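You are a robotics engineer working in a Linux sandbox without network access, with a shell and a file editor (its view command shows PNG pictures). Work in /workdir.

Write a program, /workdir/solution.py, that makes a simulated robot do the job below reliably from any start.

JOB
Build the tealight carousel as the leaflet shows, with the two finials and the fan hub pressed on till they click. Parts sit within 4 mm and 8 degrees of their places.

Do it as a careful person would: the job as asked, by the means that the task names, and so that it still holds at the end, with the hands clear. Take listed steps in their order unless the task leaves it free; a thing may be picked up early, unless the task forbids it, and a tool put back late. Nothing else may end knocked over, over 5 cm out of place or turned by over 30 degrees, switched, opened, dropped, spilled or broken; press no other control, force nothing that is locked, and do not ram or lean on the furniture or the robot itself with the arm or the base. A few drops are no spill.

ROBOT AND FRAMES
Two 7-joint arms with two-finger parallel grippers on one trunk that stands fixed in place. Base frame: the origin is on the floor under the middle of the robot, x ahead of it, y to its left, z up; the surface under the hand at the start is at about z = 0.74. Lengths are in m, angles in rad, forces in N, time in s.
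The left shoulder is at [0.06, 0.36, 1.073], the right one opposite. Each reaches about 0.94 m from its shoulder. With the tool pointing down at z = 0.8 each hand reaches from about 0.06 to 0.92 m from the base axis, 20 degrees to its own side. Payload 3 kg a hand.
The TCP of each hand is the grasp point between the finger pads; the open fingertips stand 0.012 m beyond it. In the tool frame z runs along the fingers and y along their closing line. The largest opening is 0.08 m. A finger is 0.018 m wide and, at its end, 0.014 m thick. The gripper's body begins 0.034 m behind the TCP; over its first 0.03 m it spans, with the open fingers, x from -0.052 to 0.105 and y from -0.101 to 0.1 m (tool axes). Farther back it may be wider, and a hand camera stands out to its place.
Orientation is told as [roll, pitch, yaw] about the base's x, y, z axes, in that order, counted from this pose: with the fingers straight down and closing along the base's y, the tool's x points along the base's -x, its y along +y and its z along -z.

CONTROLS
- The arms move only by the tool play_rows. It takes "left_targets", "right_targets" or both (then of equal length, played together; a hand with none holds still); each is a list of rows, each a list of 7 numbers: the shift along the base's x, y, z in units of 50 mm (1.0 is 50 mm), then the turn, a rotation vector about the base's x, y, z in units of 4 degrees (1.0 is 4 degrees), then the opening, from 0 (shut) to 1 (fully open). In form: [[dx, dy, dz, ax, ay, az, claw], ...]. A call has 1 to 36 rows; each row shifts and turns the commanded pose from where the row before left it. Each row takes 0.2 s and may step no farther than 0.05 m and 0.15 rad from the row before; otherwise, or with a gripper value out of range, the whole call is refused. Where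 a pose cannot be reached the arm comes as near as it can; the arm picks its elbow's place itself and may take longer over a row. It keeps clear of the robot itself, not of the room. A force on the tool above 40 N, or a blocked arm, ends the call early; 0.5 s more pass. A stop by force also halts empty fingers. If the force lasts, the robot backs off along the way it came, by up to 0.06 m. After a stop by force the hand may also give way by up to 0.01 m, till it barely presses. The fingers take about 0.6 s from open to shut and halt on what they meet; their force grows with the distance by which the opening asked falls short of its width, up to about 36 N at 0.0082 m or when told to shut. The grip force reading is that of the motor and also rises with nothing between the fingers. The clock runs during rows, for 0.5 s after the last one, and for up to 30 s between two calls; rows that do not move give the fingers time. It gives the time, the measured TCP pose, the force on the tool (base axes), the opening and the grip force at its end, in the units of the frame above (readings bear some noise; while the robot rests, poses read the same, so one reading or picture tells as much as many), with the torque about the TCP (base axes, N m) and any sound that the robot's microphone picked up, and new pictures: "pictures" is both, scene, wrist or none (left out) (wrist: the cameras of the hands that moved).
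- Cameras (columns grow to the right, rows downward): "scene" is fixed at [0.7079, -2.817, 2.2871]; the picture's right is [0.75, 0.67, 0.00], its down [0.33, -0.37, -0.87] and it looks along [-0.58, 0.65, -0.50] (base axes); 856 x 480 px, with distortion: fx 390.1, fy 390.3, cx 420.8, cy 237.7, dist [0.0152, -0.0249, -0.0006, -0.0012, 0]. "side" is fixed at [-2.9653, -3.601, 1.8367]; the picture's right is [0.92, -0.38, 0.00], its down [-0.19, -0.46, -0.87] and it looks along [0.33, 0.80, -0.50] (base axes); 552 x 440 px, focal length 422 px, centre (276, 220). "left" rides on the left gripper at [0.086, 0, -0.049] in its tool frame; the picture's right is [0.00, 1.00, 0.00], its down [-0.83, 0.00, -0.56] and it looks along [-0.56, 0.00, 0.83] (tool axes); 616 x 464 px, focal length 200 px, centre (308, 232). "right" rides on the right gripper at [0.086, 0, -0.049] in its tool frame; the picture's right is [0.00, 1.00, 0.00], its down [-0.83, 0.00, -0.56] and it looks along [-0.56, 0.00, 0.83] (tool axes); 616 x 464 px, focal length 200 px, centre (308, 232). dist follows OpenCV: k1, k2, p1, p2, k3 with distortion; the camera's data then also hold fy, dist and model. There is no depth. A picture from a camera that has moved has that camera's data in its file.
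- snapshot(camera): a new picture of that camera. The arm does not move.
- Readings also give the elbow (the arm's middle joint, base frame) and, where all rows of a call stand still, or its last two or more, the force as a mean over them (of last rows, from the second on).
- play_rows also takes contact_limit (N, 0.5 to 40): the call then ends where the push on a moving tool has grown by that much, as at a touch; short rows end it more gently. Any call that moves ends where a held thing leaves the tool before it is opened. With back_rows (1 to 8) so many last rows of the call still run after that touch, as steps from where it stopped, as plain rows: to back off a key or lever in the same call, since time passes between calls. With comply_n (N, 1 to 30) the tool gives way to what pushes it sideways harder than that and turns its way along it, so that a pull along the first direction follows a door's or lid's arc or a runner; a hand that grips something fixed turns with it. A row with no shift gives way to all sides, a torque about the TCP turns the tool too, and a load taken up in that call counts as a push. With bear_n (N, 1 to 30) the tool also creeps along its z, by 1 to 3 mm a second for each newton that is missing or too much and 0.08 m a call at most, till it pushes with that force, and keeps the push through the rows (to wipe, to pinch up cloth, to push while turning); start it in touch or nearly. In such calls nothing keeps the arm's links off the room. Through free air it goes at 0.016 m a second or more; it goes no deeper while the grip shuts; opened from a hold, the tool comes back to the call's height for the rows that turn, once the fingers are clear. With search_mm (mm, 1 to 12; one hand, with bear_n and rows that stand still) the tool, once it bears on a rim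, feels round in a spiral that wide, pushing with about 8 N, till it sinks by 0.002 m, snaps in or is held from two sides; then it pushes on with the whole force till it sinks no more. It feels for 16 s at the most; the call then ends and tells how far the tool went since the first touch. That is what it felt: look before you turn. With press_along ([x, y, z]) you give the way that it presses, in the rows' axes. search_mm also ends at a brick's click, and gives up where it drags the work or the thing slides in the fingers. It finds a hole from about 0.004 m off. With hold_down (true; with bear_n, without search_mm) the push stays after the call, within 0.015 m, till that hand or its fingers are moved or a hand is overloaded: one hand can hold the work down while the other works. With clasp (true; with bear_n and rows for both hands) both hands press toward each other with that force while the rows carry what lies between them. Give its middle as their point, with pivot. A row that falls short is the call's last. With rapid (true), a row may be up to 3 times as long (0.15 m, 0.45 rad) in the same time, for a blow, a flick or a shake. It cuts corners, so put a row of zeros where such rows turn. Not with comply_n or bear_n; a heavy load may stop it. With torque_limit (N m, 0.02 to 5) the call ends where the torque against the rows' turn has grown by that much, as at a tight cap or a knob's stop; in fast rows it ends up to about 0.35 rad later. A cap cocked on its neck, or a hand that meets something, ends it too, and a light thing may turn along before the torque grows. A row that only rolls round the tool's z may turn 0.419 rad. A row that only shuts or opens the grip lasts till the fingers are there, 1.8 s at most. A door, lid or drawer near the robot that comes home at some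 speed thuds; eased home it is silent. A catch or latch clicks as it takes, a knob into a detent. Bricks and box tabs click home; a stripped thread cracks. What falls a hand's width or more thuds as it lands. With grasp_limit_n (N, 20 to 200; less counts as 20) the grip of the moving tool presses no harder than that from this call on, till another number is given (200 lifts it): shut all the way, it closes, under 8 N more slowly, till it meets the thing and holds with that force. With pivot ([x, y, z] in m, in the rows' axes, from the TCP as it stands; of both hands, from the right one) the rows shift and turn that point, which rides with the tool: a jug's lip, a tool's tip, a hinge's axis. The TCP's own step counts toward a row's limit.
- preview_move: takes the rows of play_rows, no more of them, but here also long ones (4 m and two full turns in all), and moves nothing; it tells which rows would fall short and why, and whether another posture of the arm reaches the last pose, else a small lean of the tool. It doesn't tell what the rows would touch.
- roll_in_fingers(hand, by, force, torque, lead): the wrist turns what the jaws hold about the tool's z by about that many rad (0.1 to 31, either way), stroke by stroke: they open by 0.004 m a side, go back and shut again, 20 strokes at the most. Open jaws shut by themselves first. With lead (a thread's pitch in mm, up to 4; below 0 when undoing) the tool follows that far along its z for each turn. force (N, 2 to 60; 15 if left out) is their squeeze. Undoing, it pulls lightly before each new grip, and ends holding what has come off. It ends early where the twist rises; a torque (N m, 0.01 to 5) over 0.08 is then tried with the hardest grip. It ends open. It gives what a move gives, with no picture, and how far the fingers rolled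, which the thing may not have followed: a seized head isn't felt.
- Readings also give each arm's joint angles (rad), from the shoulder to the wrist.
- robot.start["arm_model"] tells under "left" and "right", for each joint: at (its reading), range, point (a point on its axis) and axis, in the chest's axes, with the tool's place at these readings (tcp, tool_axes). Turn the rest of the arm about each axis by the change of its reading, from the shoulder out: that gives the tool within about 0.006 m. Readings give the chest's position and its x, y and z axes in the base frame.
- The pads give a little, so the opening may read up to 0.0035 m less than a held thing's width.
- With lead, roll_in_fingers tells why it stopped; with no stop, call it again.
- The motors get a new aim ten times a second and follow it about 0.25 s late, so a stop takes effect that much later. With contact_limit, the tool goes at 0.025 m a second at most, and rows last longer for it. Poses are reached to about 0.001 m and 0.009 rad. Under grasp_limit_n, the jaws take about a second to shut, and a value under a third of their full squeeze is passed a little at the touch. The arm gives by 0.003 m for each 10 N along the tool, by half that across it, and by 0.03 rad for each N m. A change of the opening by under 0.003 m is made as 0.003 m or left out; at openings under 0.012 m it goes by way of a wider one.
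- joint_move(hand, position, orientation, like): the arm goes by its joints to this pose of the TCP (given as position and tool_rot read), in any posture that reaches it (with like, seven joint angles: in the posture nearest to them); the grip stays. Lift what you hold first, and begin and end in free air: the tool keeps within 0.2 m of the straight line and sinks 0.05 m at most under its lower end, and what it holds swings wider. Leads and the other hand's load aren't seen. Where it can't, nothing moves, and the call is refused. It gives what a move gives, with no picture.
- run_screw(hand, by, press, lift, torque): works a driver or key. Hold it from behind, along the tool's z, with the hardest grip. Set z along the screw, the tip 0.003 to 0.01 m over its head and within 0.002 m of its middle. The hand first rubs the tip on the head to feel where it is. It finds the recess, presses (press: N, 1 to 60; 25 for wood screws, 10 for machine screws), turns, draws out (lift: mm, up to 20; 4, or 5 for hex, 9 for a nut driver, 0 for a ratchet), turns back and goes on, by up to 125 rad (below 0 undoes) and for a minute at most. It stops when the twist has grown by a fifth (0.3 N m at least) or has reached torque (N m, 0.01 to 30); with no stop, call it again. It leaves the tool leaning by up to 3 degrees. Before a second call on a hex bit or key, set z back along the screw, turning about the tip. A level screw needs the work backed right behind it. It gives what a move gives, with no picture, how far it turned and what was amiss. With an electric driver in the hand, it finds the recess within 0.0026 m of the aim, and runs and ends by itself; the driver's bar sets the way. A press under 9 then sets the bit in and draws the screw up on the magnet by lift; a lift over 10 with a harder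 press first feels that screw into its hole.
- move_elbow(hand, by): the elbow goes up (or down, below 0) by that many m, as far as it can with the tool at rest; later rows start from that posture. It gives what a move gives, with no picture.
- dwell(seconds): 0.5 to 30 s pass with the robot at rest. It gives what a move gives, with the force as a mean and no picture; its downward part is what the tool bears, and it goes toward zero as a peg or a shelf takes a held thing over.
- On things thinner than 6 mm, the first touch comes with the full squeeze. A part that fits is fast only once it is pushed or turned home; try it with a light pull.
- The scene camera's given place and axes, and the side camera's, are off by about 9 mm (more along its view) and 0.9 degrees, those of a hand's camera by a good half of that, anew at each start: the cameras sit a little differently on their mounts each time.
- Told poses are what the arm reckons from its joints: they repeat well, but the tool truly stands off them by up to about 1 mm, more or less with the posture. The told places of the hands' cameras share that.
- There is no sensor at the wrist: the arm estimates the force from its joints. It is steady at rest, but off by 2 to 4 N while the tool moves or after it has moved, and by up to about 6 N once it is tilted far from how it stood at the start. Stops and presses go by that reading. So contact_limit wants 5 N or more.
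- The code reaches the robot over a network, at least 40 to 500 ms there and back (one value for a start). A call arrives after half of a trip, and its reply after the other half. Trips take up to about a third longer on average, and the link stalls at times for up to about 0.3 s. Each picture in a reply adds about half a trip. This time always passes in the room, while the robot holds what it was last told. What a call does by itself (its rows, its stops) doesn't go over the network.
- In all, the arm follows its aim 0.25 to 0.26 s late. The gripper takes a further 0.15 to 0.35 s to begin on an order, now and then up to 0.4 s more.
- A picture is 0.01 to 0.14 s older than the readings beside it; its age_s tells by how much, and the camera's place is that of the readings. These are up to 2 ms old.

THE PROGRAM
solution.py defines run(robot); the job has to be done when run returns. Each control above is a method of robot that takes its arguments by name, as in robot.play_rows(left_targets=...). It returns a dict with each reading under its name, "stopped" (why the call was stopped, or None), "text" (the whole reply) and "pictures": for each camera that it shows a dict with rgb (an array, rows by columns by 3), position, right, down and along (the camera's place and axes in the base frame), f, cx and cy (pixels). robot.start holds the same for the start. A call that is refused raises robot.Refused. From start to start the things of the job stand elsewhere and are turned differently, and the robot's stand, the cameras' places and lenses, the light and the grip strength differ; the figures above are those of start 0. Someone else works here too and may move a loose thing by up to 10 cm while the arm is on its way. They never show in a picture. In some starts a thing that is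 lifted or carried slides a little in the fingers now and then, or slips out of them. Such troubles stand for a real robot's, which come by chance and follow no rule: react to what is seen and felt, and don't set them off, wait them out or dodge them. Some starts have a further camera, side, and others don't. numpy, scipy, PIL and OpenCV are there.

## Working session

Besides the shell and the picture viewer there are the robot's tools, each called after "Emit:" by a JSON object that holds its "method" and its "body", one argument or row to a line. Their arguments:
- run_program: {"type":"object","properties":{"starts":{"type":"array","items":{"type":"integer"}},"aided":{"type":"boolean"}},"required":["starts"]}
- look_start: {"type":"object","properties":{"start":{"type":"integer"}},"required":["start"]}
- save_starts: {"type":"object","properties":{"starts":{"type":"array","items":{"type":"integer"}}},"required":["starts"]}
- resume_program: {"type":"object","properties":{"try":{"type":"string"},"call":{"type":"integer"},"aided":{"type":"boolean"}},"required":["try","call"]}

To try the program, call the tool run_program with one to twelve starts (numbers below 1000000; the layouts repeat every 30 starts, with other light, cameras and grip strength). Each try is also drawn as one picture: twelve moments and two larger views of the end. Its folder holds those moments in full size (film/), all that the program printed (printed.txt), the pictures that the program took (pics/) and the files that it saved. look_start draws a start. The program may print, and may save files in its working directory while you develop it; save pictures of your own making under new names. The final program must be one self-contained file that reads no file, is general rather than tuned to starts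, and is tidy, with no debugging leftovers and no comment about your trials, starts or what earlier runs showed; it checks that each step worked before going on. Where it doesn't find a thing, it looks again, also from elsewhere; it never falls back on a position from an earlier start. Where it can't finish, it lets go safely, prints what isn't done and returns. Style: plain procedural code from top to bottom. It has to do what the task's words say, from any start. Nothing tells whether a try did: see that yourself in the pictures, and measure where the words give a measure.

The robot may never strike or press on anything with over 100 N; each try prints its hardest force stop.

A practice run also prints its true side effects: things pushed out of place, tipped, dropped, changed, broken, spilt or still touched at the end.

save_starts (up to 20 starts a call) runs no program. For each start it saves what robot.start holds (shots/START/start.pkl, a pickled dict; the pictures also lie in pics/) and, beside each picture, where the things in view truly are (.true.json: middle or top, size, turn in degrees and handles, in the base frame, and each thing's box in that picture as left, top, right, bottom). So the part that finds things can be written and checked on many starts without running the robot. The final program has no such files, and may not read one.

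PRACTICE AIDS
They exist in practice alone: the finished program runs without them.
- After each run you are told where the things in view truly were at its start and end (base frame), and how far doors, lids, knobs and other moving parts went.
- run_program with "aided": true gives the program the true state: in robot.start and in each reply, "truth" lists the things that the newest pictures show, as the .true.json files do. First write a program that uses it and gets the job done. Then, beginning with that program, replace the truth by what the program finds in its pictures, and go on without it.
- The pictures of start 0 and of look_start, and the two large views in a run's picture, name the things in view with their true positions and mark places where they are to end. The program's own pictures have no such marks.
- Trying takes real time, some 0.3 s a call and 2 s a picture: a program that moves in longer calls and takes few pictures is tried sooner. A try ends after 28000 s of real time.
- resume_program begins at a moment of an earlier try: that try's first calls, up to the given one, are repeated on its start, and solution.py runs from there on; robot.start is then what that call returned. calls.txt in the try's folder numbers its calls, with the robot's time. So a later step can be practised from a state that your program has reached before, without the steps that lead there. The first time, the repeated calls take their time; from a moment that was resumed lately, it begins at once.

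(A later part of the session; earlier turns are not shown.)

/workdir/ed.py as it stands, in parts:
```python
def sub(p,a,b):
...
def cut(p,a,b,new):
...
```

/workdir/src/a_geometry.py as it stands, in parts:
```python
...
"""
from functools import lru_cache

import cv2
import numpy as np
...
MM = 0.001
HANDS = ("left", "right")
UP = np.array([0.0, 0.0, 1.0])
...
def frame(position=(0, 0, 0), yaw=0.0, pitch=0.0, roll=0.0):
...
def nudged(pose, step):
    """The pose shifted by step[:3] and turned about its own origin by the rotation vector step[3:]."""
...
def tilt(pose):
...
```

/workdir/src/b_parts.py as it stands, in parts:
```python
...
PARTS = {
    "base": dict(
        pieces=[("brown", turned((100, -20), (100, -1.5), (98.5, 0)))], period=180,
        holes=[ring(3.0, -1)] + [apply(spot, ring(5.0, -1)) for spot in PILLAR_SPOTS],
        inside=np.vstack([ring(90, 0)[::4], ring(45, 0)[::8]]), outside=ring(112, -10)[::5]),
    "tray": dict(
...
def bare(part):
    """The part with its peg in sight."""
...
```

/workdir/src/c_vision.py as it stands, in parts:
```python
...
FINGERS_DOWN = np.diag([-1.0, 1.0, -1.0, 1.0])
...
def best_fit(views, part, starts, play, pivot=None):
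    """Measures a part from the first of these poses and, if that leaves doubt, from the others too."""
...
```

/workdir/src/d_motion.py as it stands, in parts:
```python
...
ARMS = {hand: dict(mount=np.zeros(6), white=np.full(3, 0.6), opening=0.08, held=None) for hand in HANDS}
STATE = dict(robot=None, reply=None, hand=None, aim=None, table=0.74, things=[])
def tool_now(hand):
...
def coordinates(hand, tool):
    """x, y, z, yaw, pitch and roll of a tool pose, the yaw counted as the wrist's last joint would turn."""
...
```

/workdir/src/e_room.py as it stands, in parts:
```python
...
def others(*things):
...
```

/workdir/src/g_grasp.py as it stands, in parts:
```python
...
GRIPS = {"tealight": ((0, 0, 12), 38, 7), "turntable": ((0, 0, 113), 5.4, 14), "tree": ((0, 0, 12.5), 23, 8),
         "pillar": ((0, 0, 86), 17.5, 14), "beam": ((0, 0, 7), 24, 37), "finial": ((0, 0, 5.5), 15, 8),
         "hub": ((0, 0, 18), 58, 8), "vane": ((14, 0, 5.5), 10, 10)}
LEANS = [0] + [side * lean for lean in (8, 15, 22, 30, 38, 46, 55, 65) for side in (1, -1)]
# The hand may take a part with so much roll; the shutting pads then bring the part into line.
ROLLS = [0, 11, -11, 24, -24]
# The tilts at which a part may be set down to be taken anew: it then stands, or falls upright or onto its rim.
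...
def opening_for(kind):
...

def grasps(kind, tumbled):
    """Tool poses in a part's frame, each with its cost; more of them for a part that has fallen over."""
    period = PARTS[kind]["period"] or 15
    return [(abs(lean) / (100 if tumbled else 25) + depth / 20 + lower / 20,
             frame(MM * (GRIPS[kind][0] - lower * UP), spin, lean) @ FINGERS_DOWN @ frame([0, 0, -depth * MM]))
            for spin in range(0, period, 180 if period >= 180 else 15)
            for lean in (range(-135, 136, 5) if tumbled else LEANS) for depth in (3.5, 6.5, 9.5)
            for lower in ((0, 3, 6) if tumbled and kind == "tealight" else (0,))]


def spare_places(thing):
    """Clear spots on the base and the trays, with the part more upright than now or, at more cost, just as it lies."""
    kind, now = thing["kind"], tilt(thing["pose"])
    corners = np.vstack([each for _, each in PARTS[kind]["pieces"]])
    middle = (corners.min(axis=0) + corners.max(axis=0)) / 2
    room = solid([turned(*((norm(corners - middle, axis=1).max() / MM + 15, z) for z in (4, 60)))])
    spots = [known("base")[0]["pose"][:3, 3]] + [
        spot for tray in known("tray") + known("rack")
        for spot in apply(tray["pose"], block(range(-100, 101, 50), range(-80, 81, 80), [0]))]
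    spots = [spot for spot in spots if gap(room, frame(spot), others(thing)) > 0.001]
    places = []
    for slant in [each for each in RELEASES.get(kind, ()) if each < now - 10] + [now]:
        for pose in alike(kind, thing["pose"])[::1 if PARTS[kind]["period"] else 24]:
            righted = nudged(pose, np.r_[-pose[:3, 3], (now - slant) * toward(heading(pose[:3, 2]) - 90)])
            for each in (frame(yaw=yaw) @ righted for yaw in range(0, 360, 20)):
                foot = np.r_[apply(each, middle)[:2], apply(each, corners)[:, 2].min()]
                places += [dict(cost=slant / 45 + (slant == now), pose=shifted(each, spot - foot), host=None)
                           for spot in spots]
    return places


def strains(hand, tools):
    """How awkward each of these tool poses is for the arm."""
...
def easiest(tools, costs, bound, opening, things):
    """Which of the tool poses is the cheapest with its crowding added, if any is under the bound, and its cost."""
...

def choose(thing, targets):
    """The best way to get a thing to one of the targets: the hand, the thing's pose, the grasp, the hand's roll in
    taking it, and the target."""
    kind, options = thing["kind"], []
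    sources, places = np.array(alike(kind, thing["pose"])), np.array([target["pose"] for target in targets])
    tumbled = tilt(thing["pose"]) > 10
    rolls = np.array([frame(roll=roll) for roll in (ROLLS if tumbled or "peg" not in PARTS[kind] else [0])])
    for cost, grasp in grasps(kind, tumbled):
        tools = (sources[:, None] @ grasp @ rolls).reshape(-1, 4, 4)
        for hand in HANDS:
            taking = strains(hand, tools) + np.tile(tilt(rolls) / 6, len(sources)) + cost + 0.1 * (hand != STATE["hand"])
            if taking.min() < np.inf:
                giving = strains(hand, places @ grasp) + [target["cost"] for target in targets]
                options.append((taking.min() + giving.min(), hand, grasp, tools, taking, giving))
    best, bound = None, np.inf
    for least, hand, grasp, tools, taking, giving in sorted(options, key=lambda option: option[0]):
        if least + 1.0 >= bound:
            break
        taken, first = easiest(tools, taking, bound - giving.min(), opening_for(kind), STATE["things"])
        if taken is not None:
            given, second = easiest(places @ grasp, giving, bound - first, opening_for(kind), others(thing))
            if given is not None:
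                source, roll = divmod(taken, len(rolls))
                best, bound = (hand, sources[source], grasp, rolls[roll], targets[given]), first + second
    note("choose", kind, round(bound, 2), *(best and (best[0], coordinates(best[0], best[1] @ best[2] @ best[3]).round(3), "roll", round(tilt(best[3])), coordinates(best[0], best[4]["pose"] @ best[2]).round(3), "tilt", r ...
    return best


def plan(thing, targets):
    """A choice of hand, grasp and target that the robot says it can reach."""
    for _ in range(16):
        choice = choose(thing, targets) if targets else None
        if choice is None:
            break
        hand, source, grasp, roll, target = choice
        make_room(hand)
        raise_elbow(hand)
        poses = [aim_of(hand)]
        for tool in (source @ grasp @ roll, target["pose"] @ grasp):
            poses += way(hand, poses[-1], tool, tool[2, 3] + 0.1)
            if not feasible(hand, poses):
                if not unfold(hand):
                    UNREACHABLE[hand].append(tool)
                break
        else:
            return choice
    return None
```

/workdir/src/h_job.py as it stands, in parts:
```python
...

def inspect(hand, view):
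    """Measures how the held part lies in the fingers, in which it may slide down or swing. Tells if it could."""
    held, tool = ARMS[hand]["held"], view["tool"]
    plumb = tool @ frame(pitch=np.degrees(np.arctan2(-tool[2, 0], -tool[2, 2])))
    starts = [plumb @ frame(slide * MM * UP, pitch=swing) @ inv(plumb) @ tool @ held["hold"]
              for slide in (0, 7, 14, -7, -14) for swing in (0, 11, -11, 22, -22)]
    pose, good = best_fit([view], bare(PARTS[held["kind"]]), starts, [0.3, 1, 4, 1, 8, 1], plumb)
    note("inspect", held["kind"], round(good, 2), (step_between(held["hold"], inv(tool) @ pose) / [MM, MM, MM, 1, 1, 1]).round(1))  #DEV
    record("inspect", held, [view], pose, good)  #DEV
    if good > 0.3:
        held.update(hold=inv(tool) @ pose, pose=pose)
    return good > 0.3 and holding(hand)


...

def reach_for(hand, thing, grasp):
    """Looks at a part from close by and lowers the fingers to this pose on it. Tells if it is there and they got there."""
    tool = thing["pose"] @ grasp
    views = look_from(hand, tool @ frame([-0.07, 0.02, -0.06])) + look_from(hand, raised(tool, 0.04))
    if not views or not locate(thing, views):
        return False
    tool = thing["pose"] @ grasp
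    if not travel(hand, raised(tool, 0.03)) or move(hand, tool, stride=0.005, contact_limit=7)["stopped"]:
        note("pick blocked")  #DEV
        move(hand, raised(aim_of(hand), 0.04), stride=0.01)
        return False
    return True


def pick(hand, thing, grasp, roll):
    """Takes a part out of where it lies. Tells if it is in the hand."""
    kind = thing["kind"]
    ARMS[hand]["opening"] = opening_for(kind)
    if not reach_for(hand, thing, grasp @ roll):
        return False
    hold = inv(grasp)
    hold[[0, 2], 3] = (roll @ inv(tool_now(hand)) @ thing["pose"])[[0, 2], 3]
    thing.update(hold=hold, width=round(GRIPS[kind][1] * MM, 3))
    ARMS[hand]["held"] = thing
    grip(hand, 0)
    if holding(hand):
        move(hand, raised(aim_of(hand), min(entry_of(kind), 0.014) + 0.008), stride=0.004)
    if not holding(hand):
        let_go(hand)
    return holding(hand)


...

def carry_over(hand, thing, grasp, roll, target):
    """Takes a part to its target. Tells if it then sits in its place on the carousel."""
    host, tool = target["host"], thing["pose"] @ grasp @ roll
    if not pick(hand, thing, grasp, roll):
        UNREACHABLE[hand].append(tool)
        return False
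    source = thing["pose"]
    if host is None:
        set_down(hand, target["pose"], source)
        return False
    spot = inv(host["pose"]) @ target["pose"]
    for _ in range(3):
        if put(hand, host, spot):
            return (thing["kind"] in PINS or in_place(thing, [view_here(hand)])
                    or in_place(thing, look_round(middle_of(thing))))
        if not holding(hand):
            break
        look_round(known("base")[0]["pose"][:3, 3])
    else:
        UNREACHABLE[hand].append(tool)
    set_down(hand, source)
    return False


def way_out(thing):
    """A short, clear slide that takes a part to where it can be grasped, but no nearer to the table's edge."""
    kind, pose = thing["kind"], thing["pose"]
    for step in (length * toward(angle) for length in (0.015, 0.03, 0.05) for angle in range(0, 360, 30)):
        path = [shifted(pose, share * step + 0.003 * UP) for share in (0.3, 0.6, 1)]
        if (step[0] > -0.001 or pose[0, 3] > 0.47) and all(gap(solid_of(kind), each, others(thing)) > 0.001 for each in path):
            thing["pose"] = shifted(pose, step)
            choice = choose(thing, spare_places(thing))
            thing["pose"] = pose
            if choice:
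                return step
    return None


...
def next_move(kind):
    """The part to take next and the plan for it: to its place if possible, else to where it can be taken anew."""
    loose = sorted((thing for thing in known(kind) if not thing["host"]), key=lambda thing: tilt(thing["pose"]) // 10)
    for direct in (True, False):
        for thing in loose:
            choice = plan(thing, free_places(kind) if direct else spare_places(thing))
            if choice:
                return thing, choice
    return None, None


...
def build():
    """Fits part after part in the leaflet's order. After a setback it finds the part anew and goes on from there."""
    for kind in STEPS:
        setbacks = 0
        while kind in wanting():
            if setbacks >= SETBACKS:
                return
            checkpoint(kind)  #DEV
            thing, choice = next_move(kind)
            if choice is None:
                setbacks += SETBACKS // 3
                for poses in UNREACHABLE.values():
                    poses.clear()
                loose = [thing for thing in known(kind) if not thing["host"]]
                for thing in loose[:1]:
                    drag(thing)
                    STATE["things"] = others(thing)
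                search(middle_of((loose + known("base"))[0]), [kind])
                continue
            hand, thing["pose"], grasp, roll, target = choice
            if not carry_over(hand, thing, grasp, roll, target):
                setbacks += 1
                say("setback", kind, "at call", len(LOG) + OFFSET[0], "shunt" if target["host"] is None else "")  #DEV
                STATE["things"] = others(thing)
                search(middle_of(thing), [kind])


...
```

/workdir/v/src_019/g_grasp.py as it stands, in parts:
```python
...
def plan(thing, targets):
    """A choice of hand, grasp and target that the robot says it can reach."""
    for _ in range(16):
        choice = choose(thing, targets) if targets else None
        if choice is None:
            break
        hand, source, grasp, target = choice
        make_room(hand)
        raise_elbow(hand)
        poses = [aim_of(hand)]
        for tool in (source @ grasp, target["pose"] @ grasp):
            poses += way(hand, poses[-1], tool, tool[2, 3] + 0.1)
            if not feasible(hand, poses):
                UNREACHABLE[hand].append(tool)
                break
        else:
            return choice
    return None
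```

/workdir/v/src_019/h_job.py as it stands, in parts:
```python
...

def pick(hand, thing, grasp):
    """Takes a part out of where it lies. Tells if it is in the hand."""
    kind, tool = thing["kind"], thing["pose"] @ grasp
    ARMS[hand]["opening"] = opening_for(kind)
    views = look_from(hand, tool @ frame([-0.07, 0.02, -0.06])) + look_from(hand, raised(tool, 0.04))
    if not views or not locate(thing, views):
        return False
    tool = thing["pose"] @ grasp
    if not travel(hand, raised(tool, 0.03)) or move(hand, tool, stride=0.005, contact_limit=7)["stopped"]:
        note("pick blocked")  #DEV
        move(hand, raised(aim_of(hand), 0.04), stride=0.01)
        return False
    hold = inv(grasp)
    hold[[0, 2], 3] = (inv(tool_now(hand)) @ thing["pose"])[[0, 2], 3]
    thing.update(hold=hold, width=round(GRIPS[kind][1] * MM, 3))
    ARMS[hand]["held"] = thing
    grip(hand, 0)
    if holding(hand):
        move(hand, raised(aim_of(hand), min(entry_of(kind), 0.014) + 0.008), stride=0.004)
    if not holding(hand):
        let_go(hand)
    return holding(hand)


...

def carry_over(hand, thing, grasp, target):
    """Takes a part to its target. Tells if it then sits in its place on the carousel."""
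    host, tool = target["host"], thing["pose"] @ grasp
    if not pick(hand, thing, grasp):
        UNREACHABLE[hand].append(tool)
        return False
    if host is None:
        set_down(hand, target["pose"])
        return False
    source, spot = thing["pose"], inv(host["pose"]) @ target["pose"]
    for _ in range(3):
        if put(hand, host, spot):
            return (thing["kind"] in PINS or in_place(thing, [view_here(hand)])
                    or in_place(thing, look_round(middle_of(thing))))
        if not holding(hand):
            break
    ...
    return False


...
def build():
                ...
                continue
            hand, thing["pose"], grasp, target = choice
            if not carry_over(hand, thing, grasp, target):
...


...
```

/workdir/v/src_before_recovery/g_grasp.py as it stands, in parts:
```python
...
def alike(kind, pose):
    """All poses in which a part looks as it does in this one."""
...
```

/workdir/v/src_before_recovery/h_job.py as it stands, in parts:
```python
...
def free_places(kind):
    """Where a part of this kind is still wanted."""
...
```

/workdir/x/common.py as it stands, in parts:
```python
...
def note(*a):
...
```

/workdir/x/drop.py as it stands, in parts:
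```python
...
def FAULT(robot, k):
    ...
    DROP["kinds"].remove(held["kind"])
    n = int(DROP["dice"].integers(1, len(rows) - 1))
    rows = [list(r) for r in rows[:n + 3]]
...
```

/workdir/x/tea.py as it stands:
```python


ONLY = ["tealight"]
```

View /workdir/v/r.png

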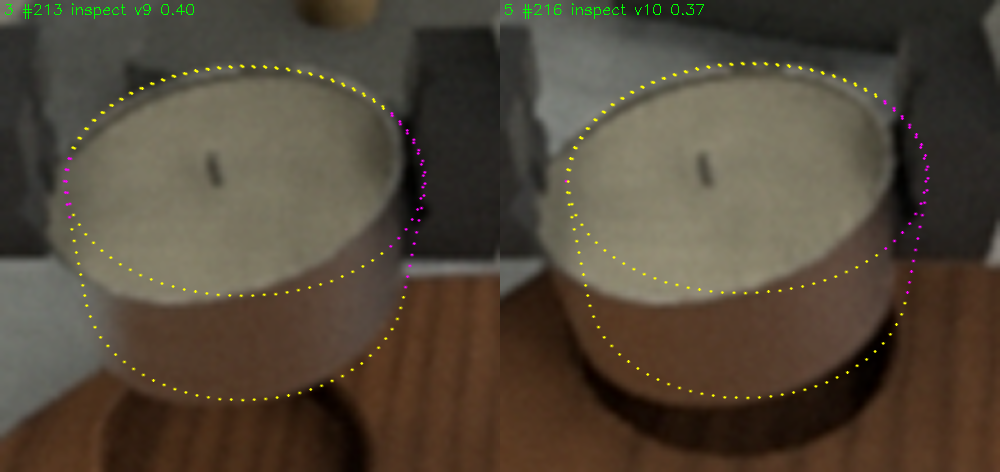

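```bash
cd /workdir && cp -r src v/src_021 && python3 - <<'E'
from ed import *
sub('g_grasp.py','''# The hand may take a part with so much roll; the shutting pads then bring the part into line.
ROLLS''','''# Where the hand can't take a part squarely, it may take it with so much roll.
ROLLS''')
cut('g_grasp.py','def grasps(','def spare_places','''def grasps(kind, tumbled, roll):
    """Tool poses in a part's frame, each with its cost; more of them for a part that has fallen over."""
    period = PARTS[kind]["period"] or 15
    return [(abs(lean) / (100 if tumbled else 25) + depth / 20 + lower / 20,
             frame(MM * (GRIPS[kind][0] - lower * UP), spin, roll=roll) @ frame(pitch=lean) @ FINGERS_DOWN
             @ frame([0, 0, -depth * MM]))
            for spin in range(0, period, 180 if period >= 180 else 15)
            for lean in (range(-135, 136, 5) if tumbled else LEANS) for depth in (3.5, 6.5, 9.5)
            for lower in ((0, 3, 6) if tumbled and kind == "tealight" else (0,))]


''')
cut('g_grasp.py','def choose(','def plan(','''def choose(thing, targets, roll):
    """The best way to get a thing to one of the targets: the hand, the thing's pose, the grasp and the target."""
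    kind, options = thing["kind"], []
    sources, places = np.array(alike(kind, thing["pose"])), np.array([target["pose"] for target in targets])
    for cost, grasp in grasps(kind, tilt(thing["pose"]) > 10, roll):
        for hand in HANDS:
            taking = strains(hand, sources @ grasp) + cost + 0.1 * (hand != STATE["hand"])
            if taking.min() < np.inf:
                giving = strains(hand, places @ grasp) + [target["cost"] for target in targets]
                options.append((taking.min() + giving.min(), hand, grasp, taking, giving))
    best, bound = None, np.inf
    for least, hand, grasp, taking, giving in sorted(options, key=lambda option: option[0]):
        if least + 1.0 >= bound:
            break
        source, first = easiest(sources @ grasp, taking, bound - giving.min(), opening_for(kind), STATE["things"])
        if source is not None:
            target, second = easiest(places @ grasp, giving, bound - first, opening_for(kind), others(thing))
            if target is not None:
                best, bound = (hand, sources[source], grasp, targets[target]), first + second
    note("choose", kind, "roll", roll, round(bound, 2), *(best and (best[0], coordinates(best[0], best[1] @ best[2]).round(3), coordinates(best[0], best[3]["pose"] @ best[2]).round(3), "tilt", round(tilt(best[3]["pose"]))) or ()))  #DEV
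    return best


''')
sub('g_grasp.py','def plan(thing, targets):','def plan(thing, targets, roll):')
sub('g_grasp.py','choose(thing, targets) if targets','choose(thing, targets, roll) if targets')
sub('g_grasp.py','hand, source, grasp, roll, target = choice','hand, source, grasp, target = choice')
sub('g_grasp.py','(source @ grasp @ roll, target','(source @ grasp, target')
cut('h_job.py','def inspect(','    note("inspect"','''def inspect(hand, view):
    """Measures how the held part lies in the fingers, in which it may slide, swing or come square. Tells if it could."""
    held, tool = ARMS[hand]["held"], view["tool"]
    plumb = tool @ frame(pitch=np.degrees(np.arctan2(-tool[2, 0], -tool[2, 2])))
    holds, middle = [held["hold"]], frame(MM * np.array(GRIPS[held["kind"]][0]))
    skew = np.degrees(holds[0][1, 2] * np.cross([0, 1, 0], holds[0][:3, 2]))
    if norm(skew) > 4:
        holds.append(nudged(holds[0] @ middle, np.r_[0, 0, 0, skew]) @ inv(middle))
    starts = [plumb @ frame(slide * MM * UP, pitch=swing) @ inv(plumb) @ tool @ hold
              for hold in holds for slide in (0, 7, 14, -7, -14) for swing in (0, 11, -11, 22, -22)]
    pose, good = best_fit([view], bare(PARTS[held["kind"]]), starts, [0.3, 1, 4, max(norm(skew) / 3, 1), 8, 1], plumb)
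''')
sub('h_job.py','def pick(hand, thing, grasp, roll):','def pick(hand, thing, grasp):')
sub('h_job.py','reach_for(hand, thing, grasp @ roll)','reach_for(hand, thing, grasp)')
sub('h_job.py','(roll @ inv(tool_now(hand)) @ thing["pose"])','(inv(tool_now(hand)) @ thing["pose"])')
sub('h_job.py','def carry_over(hand, thing, grasp, roll, target):','def carry_over(hand, thing, grasp, target):')
sub('h_job.py','thing["pose"] @ grasp @ roll\n    if not pick(hand, thing, grasp, roll):','thing["pose"] @ grasp\n    if not pick(hand, thing, grasp):')
sub('h_job.py','choose(thing, spare_places(thing))','choose(thing, spare_places(thing), 0)')
sub('h_job.py','''    for direct in (True, False):
        for thing in loose:
            choice = plan(thing, free_places(kind) if direct else spare_places(thing))
            if choice:
                return thing, choice
''','''    for roll, direct, thing in product(ROLLS, (True, False), loose):
        choice = plan(thing, free_places(kind) if direct else spare_places(thing), roll)
        if choice:
            return thing, choice
''')
sub('h_job.py','hand, thing["pose"], grasp, roll, target = choice','hand, thing["pose"], grasp, target = choice')
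sub('h_job.py','carry_over(hand, thing, grasp, roll, target):\n                setb','carry_over(hand, thing, grasp, target):\n                setb')
sub('a_geometry.py','from functools import lru_cache\n','from functools import lru_cache\nfrom itertools import product\n')
E
./build.py resume 020_start108 169 x/tea.py
```

```text
(no output)
```

Emit:
{"method": "resume_program", "body": {
  "try": "020_start108",
  "call": 169
}}

```text
start 108: the program ran to its end; ended at 457 s after 84 calls; force stops 0; side effects: none; picture: runs/022_start108/film.png
truly, at the start (base frame, m): carousel base middle [0.627, 0.165, 0.75], turned -88.0 degrees; carousel turntable middle [0.67, -0.165, 0.817], turned -90.0 degrees; green wooden tree middle [0.67, -0.271, 0.768], turned 151.0 degrees; green wooden tree middle [0.553, -0.153, 0.778], turned -90.0 degrees; green wooden tree middle [0.528, -0.253, 0.768], turned 103.0 degrees; turned pillar middle [0.7, -0.007, 0.808], turned -90.0 degrees; turned pillar middle [0.7, -0.063, 0.808], turned -90.0 degrees; cross beam middle [0.589, 0.387, 0.772], turned 2.0 degrees; fan vane middle [0.466, 0.479, 0.775], turned 92.0 degrees; fan vane middle [0.514, 0.48, 0.775], turned 92.0 degrees; fan vane middle [0.562, 0.482, 0.775], turned 92.0 degrees; fan vane middle [0.61, 0.484, 0.775], turned 92.0 degrees; fan vane middle [0.658, 0.485, 0.775], turned 92.0 degrees; fan vane middle [0.706, 0.487, 0.775], turned 92.0 degrees; cream tealight middle [0.466, 0.276, 0.759], turned -1.0 degrees; cream tealight middle [0.544, 0.311, 0.766], turned -135.0 degrees
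truly, at the end (base frame, m): carousel base middle [0.627, 0.165, 0.75], turned -88.0 degrees; carousel turntable middle [0.67, -0.165, 0.817], turned -90.0 degrees; green wooden tree middle [0.67, -0.271, 0.768], turned 151.0 degrees; green wooden tree middle [0.553, -0.153, 0.778], turned -90.0 degrees; green wooden tree middle [0.528, -0.253, 0.768], turned 103.0 degrees; turned pillar middle [0.7, -0.007, 0.808], turned -90.0 degrees; turned pillar middle [0.7, -0.063, 0.808], turned -90.0 degrees; cross beam middle [0.589, 0.387, 0.772], turned 2.0 degrees; fan vane middle [0.466, 0.479, 0.775], turned 92.0 degrees; fan vane middle [0.514, 0.48, 0.775], turned 92.0 degrees; fan vane middle [0.562, 0.482, 0.775], turned 92.0 degrees; fan vane middle [0.61, 0.484, 0.775], turned 92.0 degrees; fan vane middle [0.658, 0.485, 0.775], turned 92.0 degrees; fan vane middle [0.706, 0.487, 0.775], turned 92.0 degrees; cream tealight middle [0.569, 0.211, 0.761], turned 68.0 degrees; cream tealight middle [0.682, 0.214, 0.761], turned -148.0 degrees
drag tealight at call 178 [0.015 0.    0.   ]
setback tealight at call 213 shunt
enough
```

```bash
cd /workdir && grep -v "  cand\|shown\|  #" runs/022_start108/notes.txt | cut -c1-220 | head -50; ./build.py resume 020_start84 137 x/tea.py
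```

```text
CHECKPOINT 169 tealight real 0
choose tealight roll 0 inf
choose tealight roll 0 inf
choose tealight roll 11 inf
choose tealight roll 11 inf
choose tealight roll -11 inf
choose tealight roll -11 inf
choose tealight roll 24 inf
choose tealight roll 24 inf
choose tealight roll -24 inf
choose tealight roll -24 inf
choose tealight roll 0 2.5 left [0.743, 0.284, 0.759, -30.0, -8.0, 0.0] [0.627, 0.166, 0.779, -60.0, -8.0, -0.0] tilt 0
locate tealight 2 0.83 [-0.6, -0.1, -0.6, 0.0, 0.0, 0.0] [0.7281, 0.2835, 0.7401] tilt 0.0
SAY drag tealight at call 178 [0.015, 0.0, 0.0]
searched [0.7287, 0.2835, 0.7551] 4 {'hub': 1, 'finial': 2, 'tree': 3, 'turntable': 1, 'pillar': 2, 'beam': 1, 'vane': 6, 'tealight': 4}
CHECKPOINT 193 tealight real 27
choose tealight roll 0 inf
choose tealight roll 0 2.52 left [0.743, 0.284, 0.759, -30.0, -8.0, 0.0] [0.627, 0.166, 0.779, -60.0, -8.0, -0.0] tilt 0
locate tealight 2 0.93 [-0.2, -0.1, -0.5, 0.0, 0.0, 0.0] [0.744, 0.2834, 0.7399] tilt 0.0
inspect tealight 0.75 [-0.7, -0.5, -1.0, 0.5, -2.2, -0.0]
SAY setback tealight at call 213 shunt
searched [0.6275, 0.1642, 0.7758] 4 {'hub': 1, 'finial': 2, 'tree': 3, 'turntable': 1, 'pillar': 2, 'beam': 1, 'vane': 6, 'tealight': 4}
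CHECKPOINT 225 tealight real 52
choose tealight roll 0 1.17 left [0.627, 0.166, 0.783, -60.0, 0.0, 0.0] [0.687, 0.119, 0.775, -72.706, 0.0, 0.0] tilt 0
locate tealight 2 0.83 [-0.4, 0.7, 0.4, 0.0, 0.0, 0.0] [0.627, 0.1662, 0.7617] tilt 0.0
inspect tealight 0.65 [0.5, 0.1, 0.8, -0.3, 1.7, 0.0]
locate base 2 0.82 [-0.4, 0.6, -0.2, 0.0, 0.0, -0.8] [0.6272, 0.1653, 0.76] tilt 0.0
inspect tealight 0.64 [-1.5, -0.2, -0.9, 0.5, -4.0, 0.0]
locate base 3 0.8 [-0.1, -0.0, 0.1, 0.0, 0.0, 0.1] [0.6271, 0.1653, 0.76] tilt 0.0
over [0.7, 0.0, 9.8, 0.1, -0.0, -0.0]
inserted tealight [0.5623, 0.5116, 1.2494]
SAY enough
```

Emit:
{"method": "resume_program", "body": {
  "try": "020_start84",
  "call": 137
}}

```text
start 84: the program ran to its end; ended at 336 s after 58 calls; force stops 0; side effects: none; picture: runs/023_start84/film.png
truly, at the start (base frame, m): carousel base middle [0.515, 0.174, 0.75], turned -85.0 degrees; carousel turntable middle [0.637, -0.157, 0.817], turned -85.0 degrees; green wooden tree middle [0.514, -0.103, 0.778], turned -85.0 degrees; green wooden tree middle [0.519, -0.156, 0.778], turned -85.0 degrees; green wooden tree middle [0.524, -0.208, 0.778], turned -85.0 degrees; turned pillar middle [0.652, 0.003, 0.808], turned -85.0 degrees; turned pillar middle [0.657, -0.052, 0.808], turned -85.0 degrees; cross beam middle [0.54, 0.397, 0.772], turned -3.0 degrees; fan vane middle [0.425, 0.5, 0.775], turned 87.0 degrees; fan vane middle [0.473, 0.497, 0.775], turned 87.0 degrees; fan vane middle [0.521, 0.494, 0.775], turned 87.0 degrees; fan vane middle [0.569, 0.492, 0.775], turned 87.0 degrees; fan vane middle [0.617, 0.489, 0.775], turned 87.0 degrees; fan vane middle [0.665, 0.487, 0.775], turned 87.0 degrees; cream tealight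 middle [0.366, 0.335, 0.759], turned 85.0 degrees; cream tealight middle [0.501, 0.338, 0.766], turned -93.0 degrees
truly, at the end (base frame, m): carousel base middle [0.515, 0.173, 0.75], turned -85.0 degrees; carousel turntable middle [0.637, -0.157, 0.817], turned -85.0 degrees; green wooden tree middle [0.514, -0.103, 0.778], turned -85.0 degrees; green wooden tree middle [0.519, -0.156, 0.778], turned -85.0 degrees; green wooden tree middle [0.524, -0.208, 0.778], turned -85.0 degrees; turned pillar middle [0.652, 0.003, 0.808], turned -85.0 degrees; turned pillar middle [0.657, -0.052, 0.808], turned -85.0 degrees; cross beam middle [0.54, 0.397, 0.772], turned -3.0 degrees; fan vane middle [0.425, 0.5, 0.775], turned 87.0 degrees; fan vane middle [0.473, 0.497, 0.775], turned 87.0 degrees; fan vane middle [0.521, 0.494, 0.775], turned 87.0 degrees; fan vane middle [0.569, 0.492, 0.775], turned 87.0 degrees; fan vane middle [0.617, 0.489, 0.775], turned 87.0 degrees; fan vane middle [0.665, 0.487, 0.775], turned 87.0 degrees; cream tealight middle [0.463, 0.12, 0.761], turned 68.0 degrees; cream tealight middle [0.455, 0.215, 0.761], turned -118.0 degrees
setback tealight at call 156 shunt
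enough
```

```bash
cd /workdir && grep -v "  cand\|shown\|  #" runs/023_start84/notes.txt | cut -c1-220 | head -50; ./build.py resume 020_start85 138 x/tea.py
```

```text
CHECKPOINT 137 tealight real 88
choose tealight roll 0 inf
choose tealight roll 0 4.07 left [0.362, 0.335, 0.763, -5.169, 4.064, 7.518] [0.516, 0.174, 0.784, -85.823, 50.0, 0.0] tilt 45
locate tealight 2 0.9 [-0.3, 0.4, -0.5, -2.1, -0.9, 0.5] [0.3733, 0.3348, 0.7588] tilt 92.0
inspect tealight 0.94 [1.6, 0.3, -0.4, -0.1, 2.9, 0.0]
SAY setback tealight at call 156 shunt
searched [0.5164, 0.1788, 0.7855] 4 {'hub': 1, 'finial': 2, 'tree': 3, 'turntable': 1, 'pillar': 2, 'beam': 1, 'vane': 6, 'tealight': 4}
CHECKPOINT 168 tealight real 113
choose tealight roll 0 0.97 left [0.517, 0.162, 0.782, -75.0, 0.0, 0.0] [0.463, 0.12, 0.774, -69.636, 0.0, 0.0] tilt 0
locate tealight 2 0.84 [-0.0, 0.3, 1.2, 0.0, 0.0, 0.0] [0.5165, 0.1626, 0.7621] tilt 0.0
inspect tealight 0.79 [0.2, 0.2, 0.6, 0.4, 0.5, 0.0]
locate base 2 0.94 [0.1, 0.1, -0.1, 0.0, 0.0, 0.0] [0.5159, 0.1737, 0.7599] tilt 0.0
inspect tealight 0.78 [-0.1, -0.0, -0.4, -0.0, -1.0, -0.0]
locate base 3 0.96 [0.2, 0.0, 0.0, 0.0, 0.0, -0.1] [0.516, 0.1737, 0.7599] tilt 0.0
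over [0.5, -0.1, 10.1, 0.0, 0.1, -0.2]
inserted tealight [0.916, -0.0443, 1.3714]
locate tealight 1 0.56 [1.8, -1.0, -0.4, 0.0, 0.0, -0.0] [0.4651, 0.1194, 0.7525] tilt 0.0
SAY enough
```

Emit:
{"method": "resume_program", "body": {
  "try": "020_start85",
  "call": 138
}}

```text
start 85: the program ran to its end; ended at 349 s after 58 calls; force stops 0; side effects: none; picture: runs/024_start85/film.png
truly, at the start (base frame, m): carousel base middle [0.504, 0.103, 0.75], turned -83.0 degrees; carousel turntable middle [0.57, -0.215, 0.817], turned -90.0 degrees; green wooden tree middle [0.453, -0.15, 0.778], turned -90.0 degrees; green wooden tree middle [0.4, -0.318, 0.768], turned 96.0 degrees; green wooden tree middle [0.493, -0.328, 0.768], turned 62.0 degrees; turned pillar middle [0.6, -0.057, 0.808], turned -90.0 degrees; turned pillar middle [0.6, -0.113, 0.808], turned -90.0 degrees; cross beam middle [0.498, 0.349, 0.772], turned 6.0 degrees; fan vane middle [0.37, 0.433, 0.775], turned 96.0 degrees; fan vane middle [0.417, 0.438, 0.775], turned 96.0 degrees; fan vane middle [0.465, 0.442, 0.775], turned 96.0 degrees; fan vane middle [0.513, 0.447, 0.775], turned 96.0 degrees; fan vane middle [0.561, 0.452, 0.775], turned 96.0 degrees; fan vane middle [0.608, 0.456, 0.775], turned 96.0 degrees; cream tealight middle [0.342, 0.301, 0.758], turned -78.0 degrees; cream tealight middle [0.425, 0.275, 0.766], turned 12.0 degrees
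truly, at the end (base frame, m): carousel base middle [0.505, 0.106, 0.75], turned -85.0 degrees; carousel turntable middle [0.57, -0.215, 0.817], turned -90.0 degrees; green wooden tree middle [0.453, -0.15, 0.778], turned -90.0 degrees; green wooden tree middle [0.4, -0.318, 0.768], turned 96.0 degrees; green wooden tree middle [0.493, -0.328, 0.768], turned 62.0 degrees; turned pillar middle [0.6, -0.057, 0.808], turned -90.0 degrees; turned pillar middle [0.6, -0.113, 0.808], turned -90.0 degrees; cross beam middle [0.498, 0.349, 0.772], turned 6.0 degrees; fan vane middle [0.37, 0.433, 0.775], turned 96.0 degrees; fan vane middle [0.417, 0.438, 0.775], turned 96.0 degrees; fan vane middle [0.465, 0.442, 0.775], turned 96.0 degrees; fan vane middle [0.513, 0.447, 0.775], turned 96.0 degrees; fan vane middle [0.561, 0.452, 0.775], turned 96.0 degrees; fan vane middle [0.608, 0.456, 0.775], turned 96.0 degrees; cream tealight middle [0.566, 0.064, 0.761], turned -128.0 degrees; cream tealight middle [0.444, 0.148, 0.761], turned 3.0 degrees
setback tealight at call 157 shunt
enough
```

```bash
cd /workdir && grep -v "  cand\|shown\|  #" runs/024_start85/notes.txt | cut -c1-220 | head -50
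```

```text
CHECKPOINT 138 tealight real 94
choose tealight roll 0 inf
choose tealight roll 0 2.45 left [0.338, 0.298, 0.768, -9.458, 4.36, 16.496] [0.506, 0.105, 0.782, -75.176, 35.0, -0.0] tilt 15
locate tealight 2 0.82 [-1.5, 0.6, 1.7, -1.3, 0.2, -0.3] [0.3455, 0.3013, 0.7551] tilt 47.4
inspect tealight 0.95 [1.4, 0.4, 0.8, -0.3, 1.8, -0.3]
SAY setback tealight at call 157 shunt
searched [0.5055, 0.111, 0.7825] 4 {'hub': 1, 'finial': 2, 'tree': 3, 'turntable': 1, 'pillar': 2, 'beam': 1, 'vane': 6, 'tealight': 4}
CHECKPOINT 169 tealight real 119
choose tealight roll 0 0.97 left [0.507, 0.105, 0.782, -75.0, 0.0, 0.0] [0.568, 0.065, 0.774, -68.959, 0.0, 0.0] tilt 0
locate tealight 2 0.67 [0.0, 0.9, 0.2, 0.0, 0.0, 0.0] [0.5065, 0.106, 0.7605] tilt 0.0
inspect tealight 0.66 [-0.6, 0.8, -0.5, -0.7, -1.6, -0.0]
locate base 2 0.9 [-0.6, -0.2, -0.4, 0.0, 0.0, -0.9] [0.5047, 0.1069, 0.7594] tilt 0.0
inspect tealight 0.69 [0.1, -0.4, -0.2, 0.6, -0.2, -0.0]
locate base 3 0.85 [-0.1, 0.0, 0.0, 0.0, 0.0, 0.1] [0.5047, 0.1069, 0.7594] tilt 0.0
over [0.7, -0.3, 9.5, 0.2, 0.2, 0.0]
inserted tealight [0.2501, 0.2697, 1.2997]
SAY enough
```

```bash
cd /workdir && for f in runs/0{0,1,2}*_start*/notes.txt; do grep -B3 -H "left the\|leaves\|slipped\|no longer" $f | grep "  #" | tail -20 | cut -c1-260; done 2>/dev/null | tail -60
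```

```text
runs/018_start62/notes.txt-  #99 p l 6 {'contact_limit': 7} t=183.2 [0.4532, 0.1729, 0.7819] [0.1, -0.2, -75.2] F [1.3, -0.8, 0.6] w 0.0502 0.1    
runs/018_start62/notes.txt-  #100 p l 2  t=184.7 [0.453, 0.1731, 0.7814] [-0.2, 0.2, -75.2] F [1.4, -0.8, 0.1] w 0.0362 31.6    
runs/018_start62/notes.txt-  #101 p l 4  t=186.1 [0.4531, 0.1731, 0.7975] [-0.2, 0.2, -75.2] F [0.4, -1.2, -1.1] w 0.0362 31.0    
runs/018_start62/notes.txt:  #103 p l 11  t=189.0 [0.4935, -0.0488, 0.8165] [-0.2, 0.1, -89.3] F [0.8, -0.2, 0.0] w 0.0 23.5 stopped in row 9 (left hand): the held thing left the tool; the commanded pose is now the measured one {'stopped in row 9 (left hand)':
runs/018_start62/notes.txt-  #205 p r 7 {'contact_limit': 7} t=366.8 [0.5706, -0.3122, 0.8757] [-0.2, 1.3, 75.0] F [0.2, 1.7, 1.1] w 0.017 0.1    
runs/018_start62/notes.txt-  #206 p r 2  t=368.2 [0.5705, -0.3122, 0.8757] [-0.2, 1.3, 75.5] F [-0.5, 2.1, 0.8] w 0.0055 31.4    
runs/018_start62/notes.txt-  #207 p r 6  t=370.1 [0.5704, -0.3124, 0.8975] [-0.2, 1.3, 75.5] F [0.7, 1.3, -0.8] w 0.0055 30.5    
runs/018_start62/notes.txt:  #209 p r 25  t=371.8 [0.5701, -0.3126, 0.9595] [-0.4, 1.2, 75.5] F [0.0, 2.6, -1.0] w 0.0 24.2 stopped in row 4 (right hand): the held thing left the tool; the commanded pose is now the measured one {'stopped in row 4 (right hand)'
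runs/018_start65/notes.txt-  #178 p r 7 {'contact_limit': 7} t=299.3 [0.3932, -0.1926, 0.7802] [0.8, -33.9, 75.9] F [1.0, 1.8, -0.4] w 0.0501 0.0    
runs/018_start65/notes.txt-  #179 p r 2  t=301.2 [0.393, -0.1928, 0.7801] [1.0, -34.2, 75.9] F [0.1, 0.5, -0.7] w 0.0366 40.8    
runs/018_start65/notes.txt-  #180 p r 4  t=302.7 [0.3931, -0.193, 0.7956] [1.0, -34.2, 75.9] F [0.2, 1.4, -1.9] w 0.0366 40.7    
runs/018_start65/notes.txt:  #181 p r 14  t=305.2 [0.3954, -0.1878, 0.8061] [0.5, 16.5, 75.1] F [0.2, 0.2, -0.3] w 0.0 31.0 stopped in row 9 (right hand): the held thing left the tool; the commanded pose is now the measured one {'stopped in row 9 (right hand)'
runs/019_start82/notes.txt-  #207 p r 6 {'contact_limit': 7} t=391.7 [0.6698, -0.1646, 0.8745] [0.1, 0.5, 75.0] F [1.3, -0.6, 1.8] w 0.0174 0.1    
runs/019_start82/notes.txt-  #208 p r 2  t=393.2 [0.6697, -0.1646, 0.8745] [0.0, 0.5, 75.0] F [1.3, -0.7, 1.8] w 0.0056 33.3    
runs/019_start82/notes.txt-  #209 p r 6  t=395.0 [0.67, -0.1653, 0.8968] [0.1, 0.5, 75.0] F [-0.8, -0.1, -0.7] w 0.0056 33.2    
runs/019_start82/notes.txt:  #211 p r 25  t=396.8 [0.6704, -0.165, 0.9572] [0.1, 0.4, 75.0] F [-0.1, 1.1, 0.4] w 0.0 23.6 stopped in row 4 (right hand): the held thing left the tool; the commanded pose is now the measured one {'stopped in row 4 (right hand)': 
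runs/020_start86/notes.txt-  #453 p l 7 {'contact_limit': 7} t=839.8 [0.5588, -0.0766, 0.7806] [-0.2, 0.0, -134.6] F [0.6, 1.0, 0.1] w 0.07 0.1    
runs/020_start86/notes.txt-  #454 p l 2  t=841.2 [0.5589, -0.0764, 0.7805] [0.1, 0.3, -134.6] F [0.1, 1.0, -0.1] w 0.058 43.1    
runs/020_start86/notes.txt-  #455 p l 5  t=842.8 [0.5583, -0.0765, 0.7967] [0.1, 0.2, -134.6] F [1.1, 1.0, 1.4] w 0.058 42.8    
runs/020_start86/notes.txt:  #457 p l 19  t=846.0 [0.5691, -0.0123, 0.9492] [0.2, -0.2, -112.9] F [0.9, 0.2, -0.4] w 0.0 25.7 stopped in row 13 (left hand): the held thing left the tool; the commanded pose is now the measured one {'heard': 'thud', 'stopped in 
runs/020_start88/notes.txt-  #428 p l 6 {'contact_limit': 7} t=819.4 [0.5078, -0.0268, 0.7803] [0.2, -0.6, -75.0] F [-1.0, -0.1, -1.1] w 0.0703 0.0    
runs/020_start88/notes.txt-  #429 p l 2  t=821.2 [0.508, -0.0265, 0.7804] [-0.2, -0.4, -75.0] F [-0.1, -0.2, -1.5] w 0.0584 34.9    
runs/020_start88/notes.txt-  #430 p l 5  t=822.8 [0.508, -0.026, 0.796] [-0.2, -0.4, -75.0] F [0.6, -1.1, -1.7] w 0.0584 35.1    
runs/020_start88/notes.txt:  #432 p l 16  t=824.0 [0.5085, -0.0266, 0.8121] [-0.1, -0.3, -74.9] F [0.6, 0.3, -0.8] w 0.0 26.1 stopped in row 1 (left hand): the held thing left the tool; the commanded pose is now the measured one {'stopped in row 1 (left hand)'
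runs/020_start91/notes.txt-  #350 p l 7 {'contact_limit': 7} t=725.0 [0.6383, 0.3824, 0.7768] [-0.2, 0.0, 0.0] F [2.4, -0.7, 0.5] w 0.0367 0.1    
runs/020_start91/notes.txt-  #351 p l 2  t=726.6 [0.6383, 0.3824, 0.7765] [-0.2, 0.0, 0.0] F [2.2, -0.9, 0.5] w 0.0234 35.7    
runs/020_start91/notes.txt-  #352 p l 6  t=728.6 [0.6378, 0.3824, 0.7986] [-0.2, 0.1, 0.0] F [2.8, -0.4, -1.5] w 0.0234 36.3    
runs/020_start91/notes.txt:  #354 p l 22  t=731.1 [0.6377, 0.3822, 0.9351] [-0.2, -0.1, 0.0] F [0.8, -1.2, -0.2] w 0.0 25.2 stopped in row 7 (left hand): the held thing left the tool; the commanded pose is now the measured one {'stopped in row 7 (left hand)': 
runs/020_start91/notes.txt-  #454 p l 7 {'contact_limit': 7} t=919.4 [0.6578, -0.0273, 0.7796] [0.0, -0.1, -75.2] F [0.1, 1.0, 0.5] w 0.0698 0.1    
runs/020_start91/notes.txt-  #455 p l 2  t=921.5 [0.6578, -0.0272, 0.7796] [0.0, -0.1, -75.2] F [-0.1, 0.9, 0.5] w 0.0581 35.5    
runs/020_start91/notes.txt-  #456 p l 5  t=923.2 [0.658, -0.0272, 0.7956] [0.0, -0.1, -75.2] F [-0.8, 0.7, -2.0] w 0.0581 35.7    
runs/020_start91/notes.txt:  #458 p l 17  t=925.3 [0.6582, -0.0268, 0.8783] [0.0, -0.2, -75.2] F [0.6, 1.2, -1.0] w 0.0062 0.6 stopped in row 5 (left hand): the held thing left the tool; the commanded pose is now the measured one {'stopped in row 5 (left hand)
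runs/020_start91/notes.txt-  #486 p l 6 {'contact_limit': 7} t=991.2 [0.6575, -0.028, 0.7802] [-0.3, 0.3, -55.2] F [1.2, -0.7, 1.7] w 0.0694 0.0    
runs/020_start91/notes.txt-  #487 p l 2  t=993.3 [0.6575, -0.0277, 0.7799] [-0.6, -0.1, -55.2] F [1.3, -0.8, 1.9] w 0.0581 36.2    
runs/020_start91/notes.txt-  #488 p l 5  t=995.1 [0.6574, -0.028, 0.7968] [-0.6, -0.2, -55.2] F [0.9, -1.0, -1.3] w 0.0581 36.2    
runs/020_start91/notes.txt:  #490 p l 17  t=998.0 [0.657, -0.0275, 0.9415] [-0.5, 0.2, -55.3] F [1.6, 1.0, -0.1] w 0.048 0.1 stopped in row 8 (left hand): the held thing left the tool; the commanded pose is now the measured one {'heard': 'thud', 'stopped in ro
```

```bash
cd /workdir && sed -i 's/^DROP_KINDS, DROP_COUNT = .*/DROP_KINDS, DROP_COUNT = ["tealight", "turntable", "beam", "hub"], 4/; s/integers(1, len(rows) - 1)/integers(1, min(14, len(rows) - 1))/' x/drop.py
./build.py dev x/drop.py
```

```text
(no output)
```

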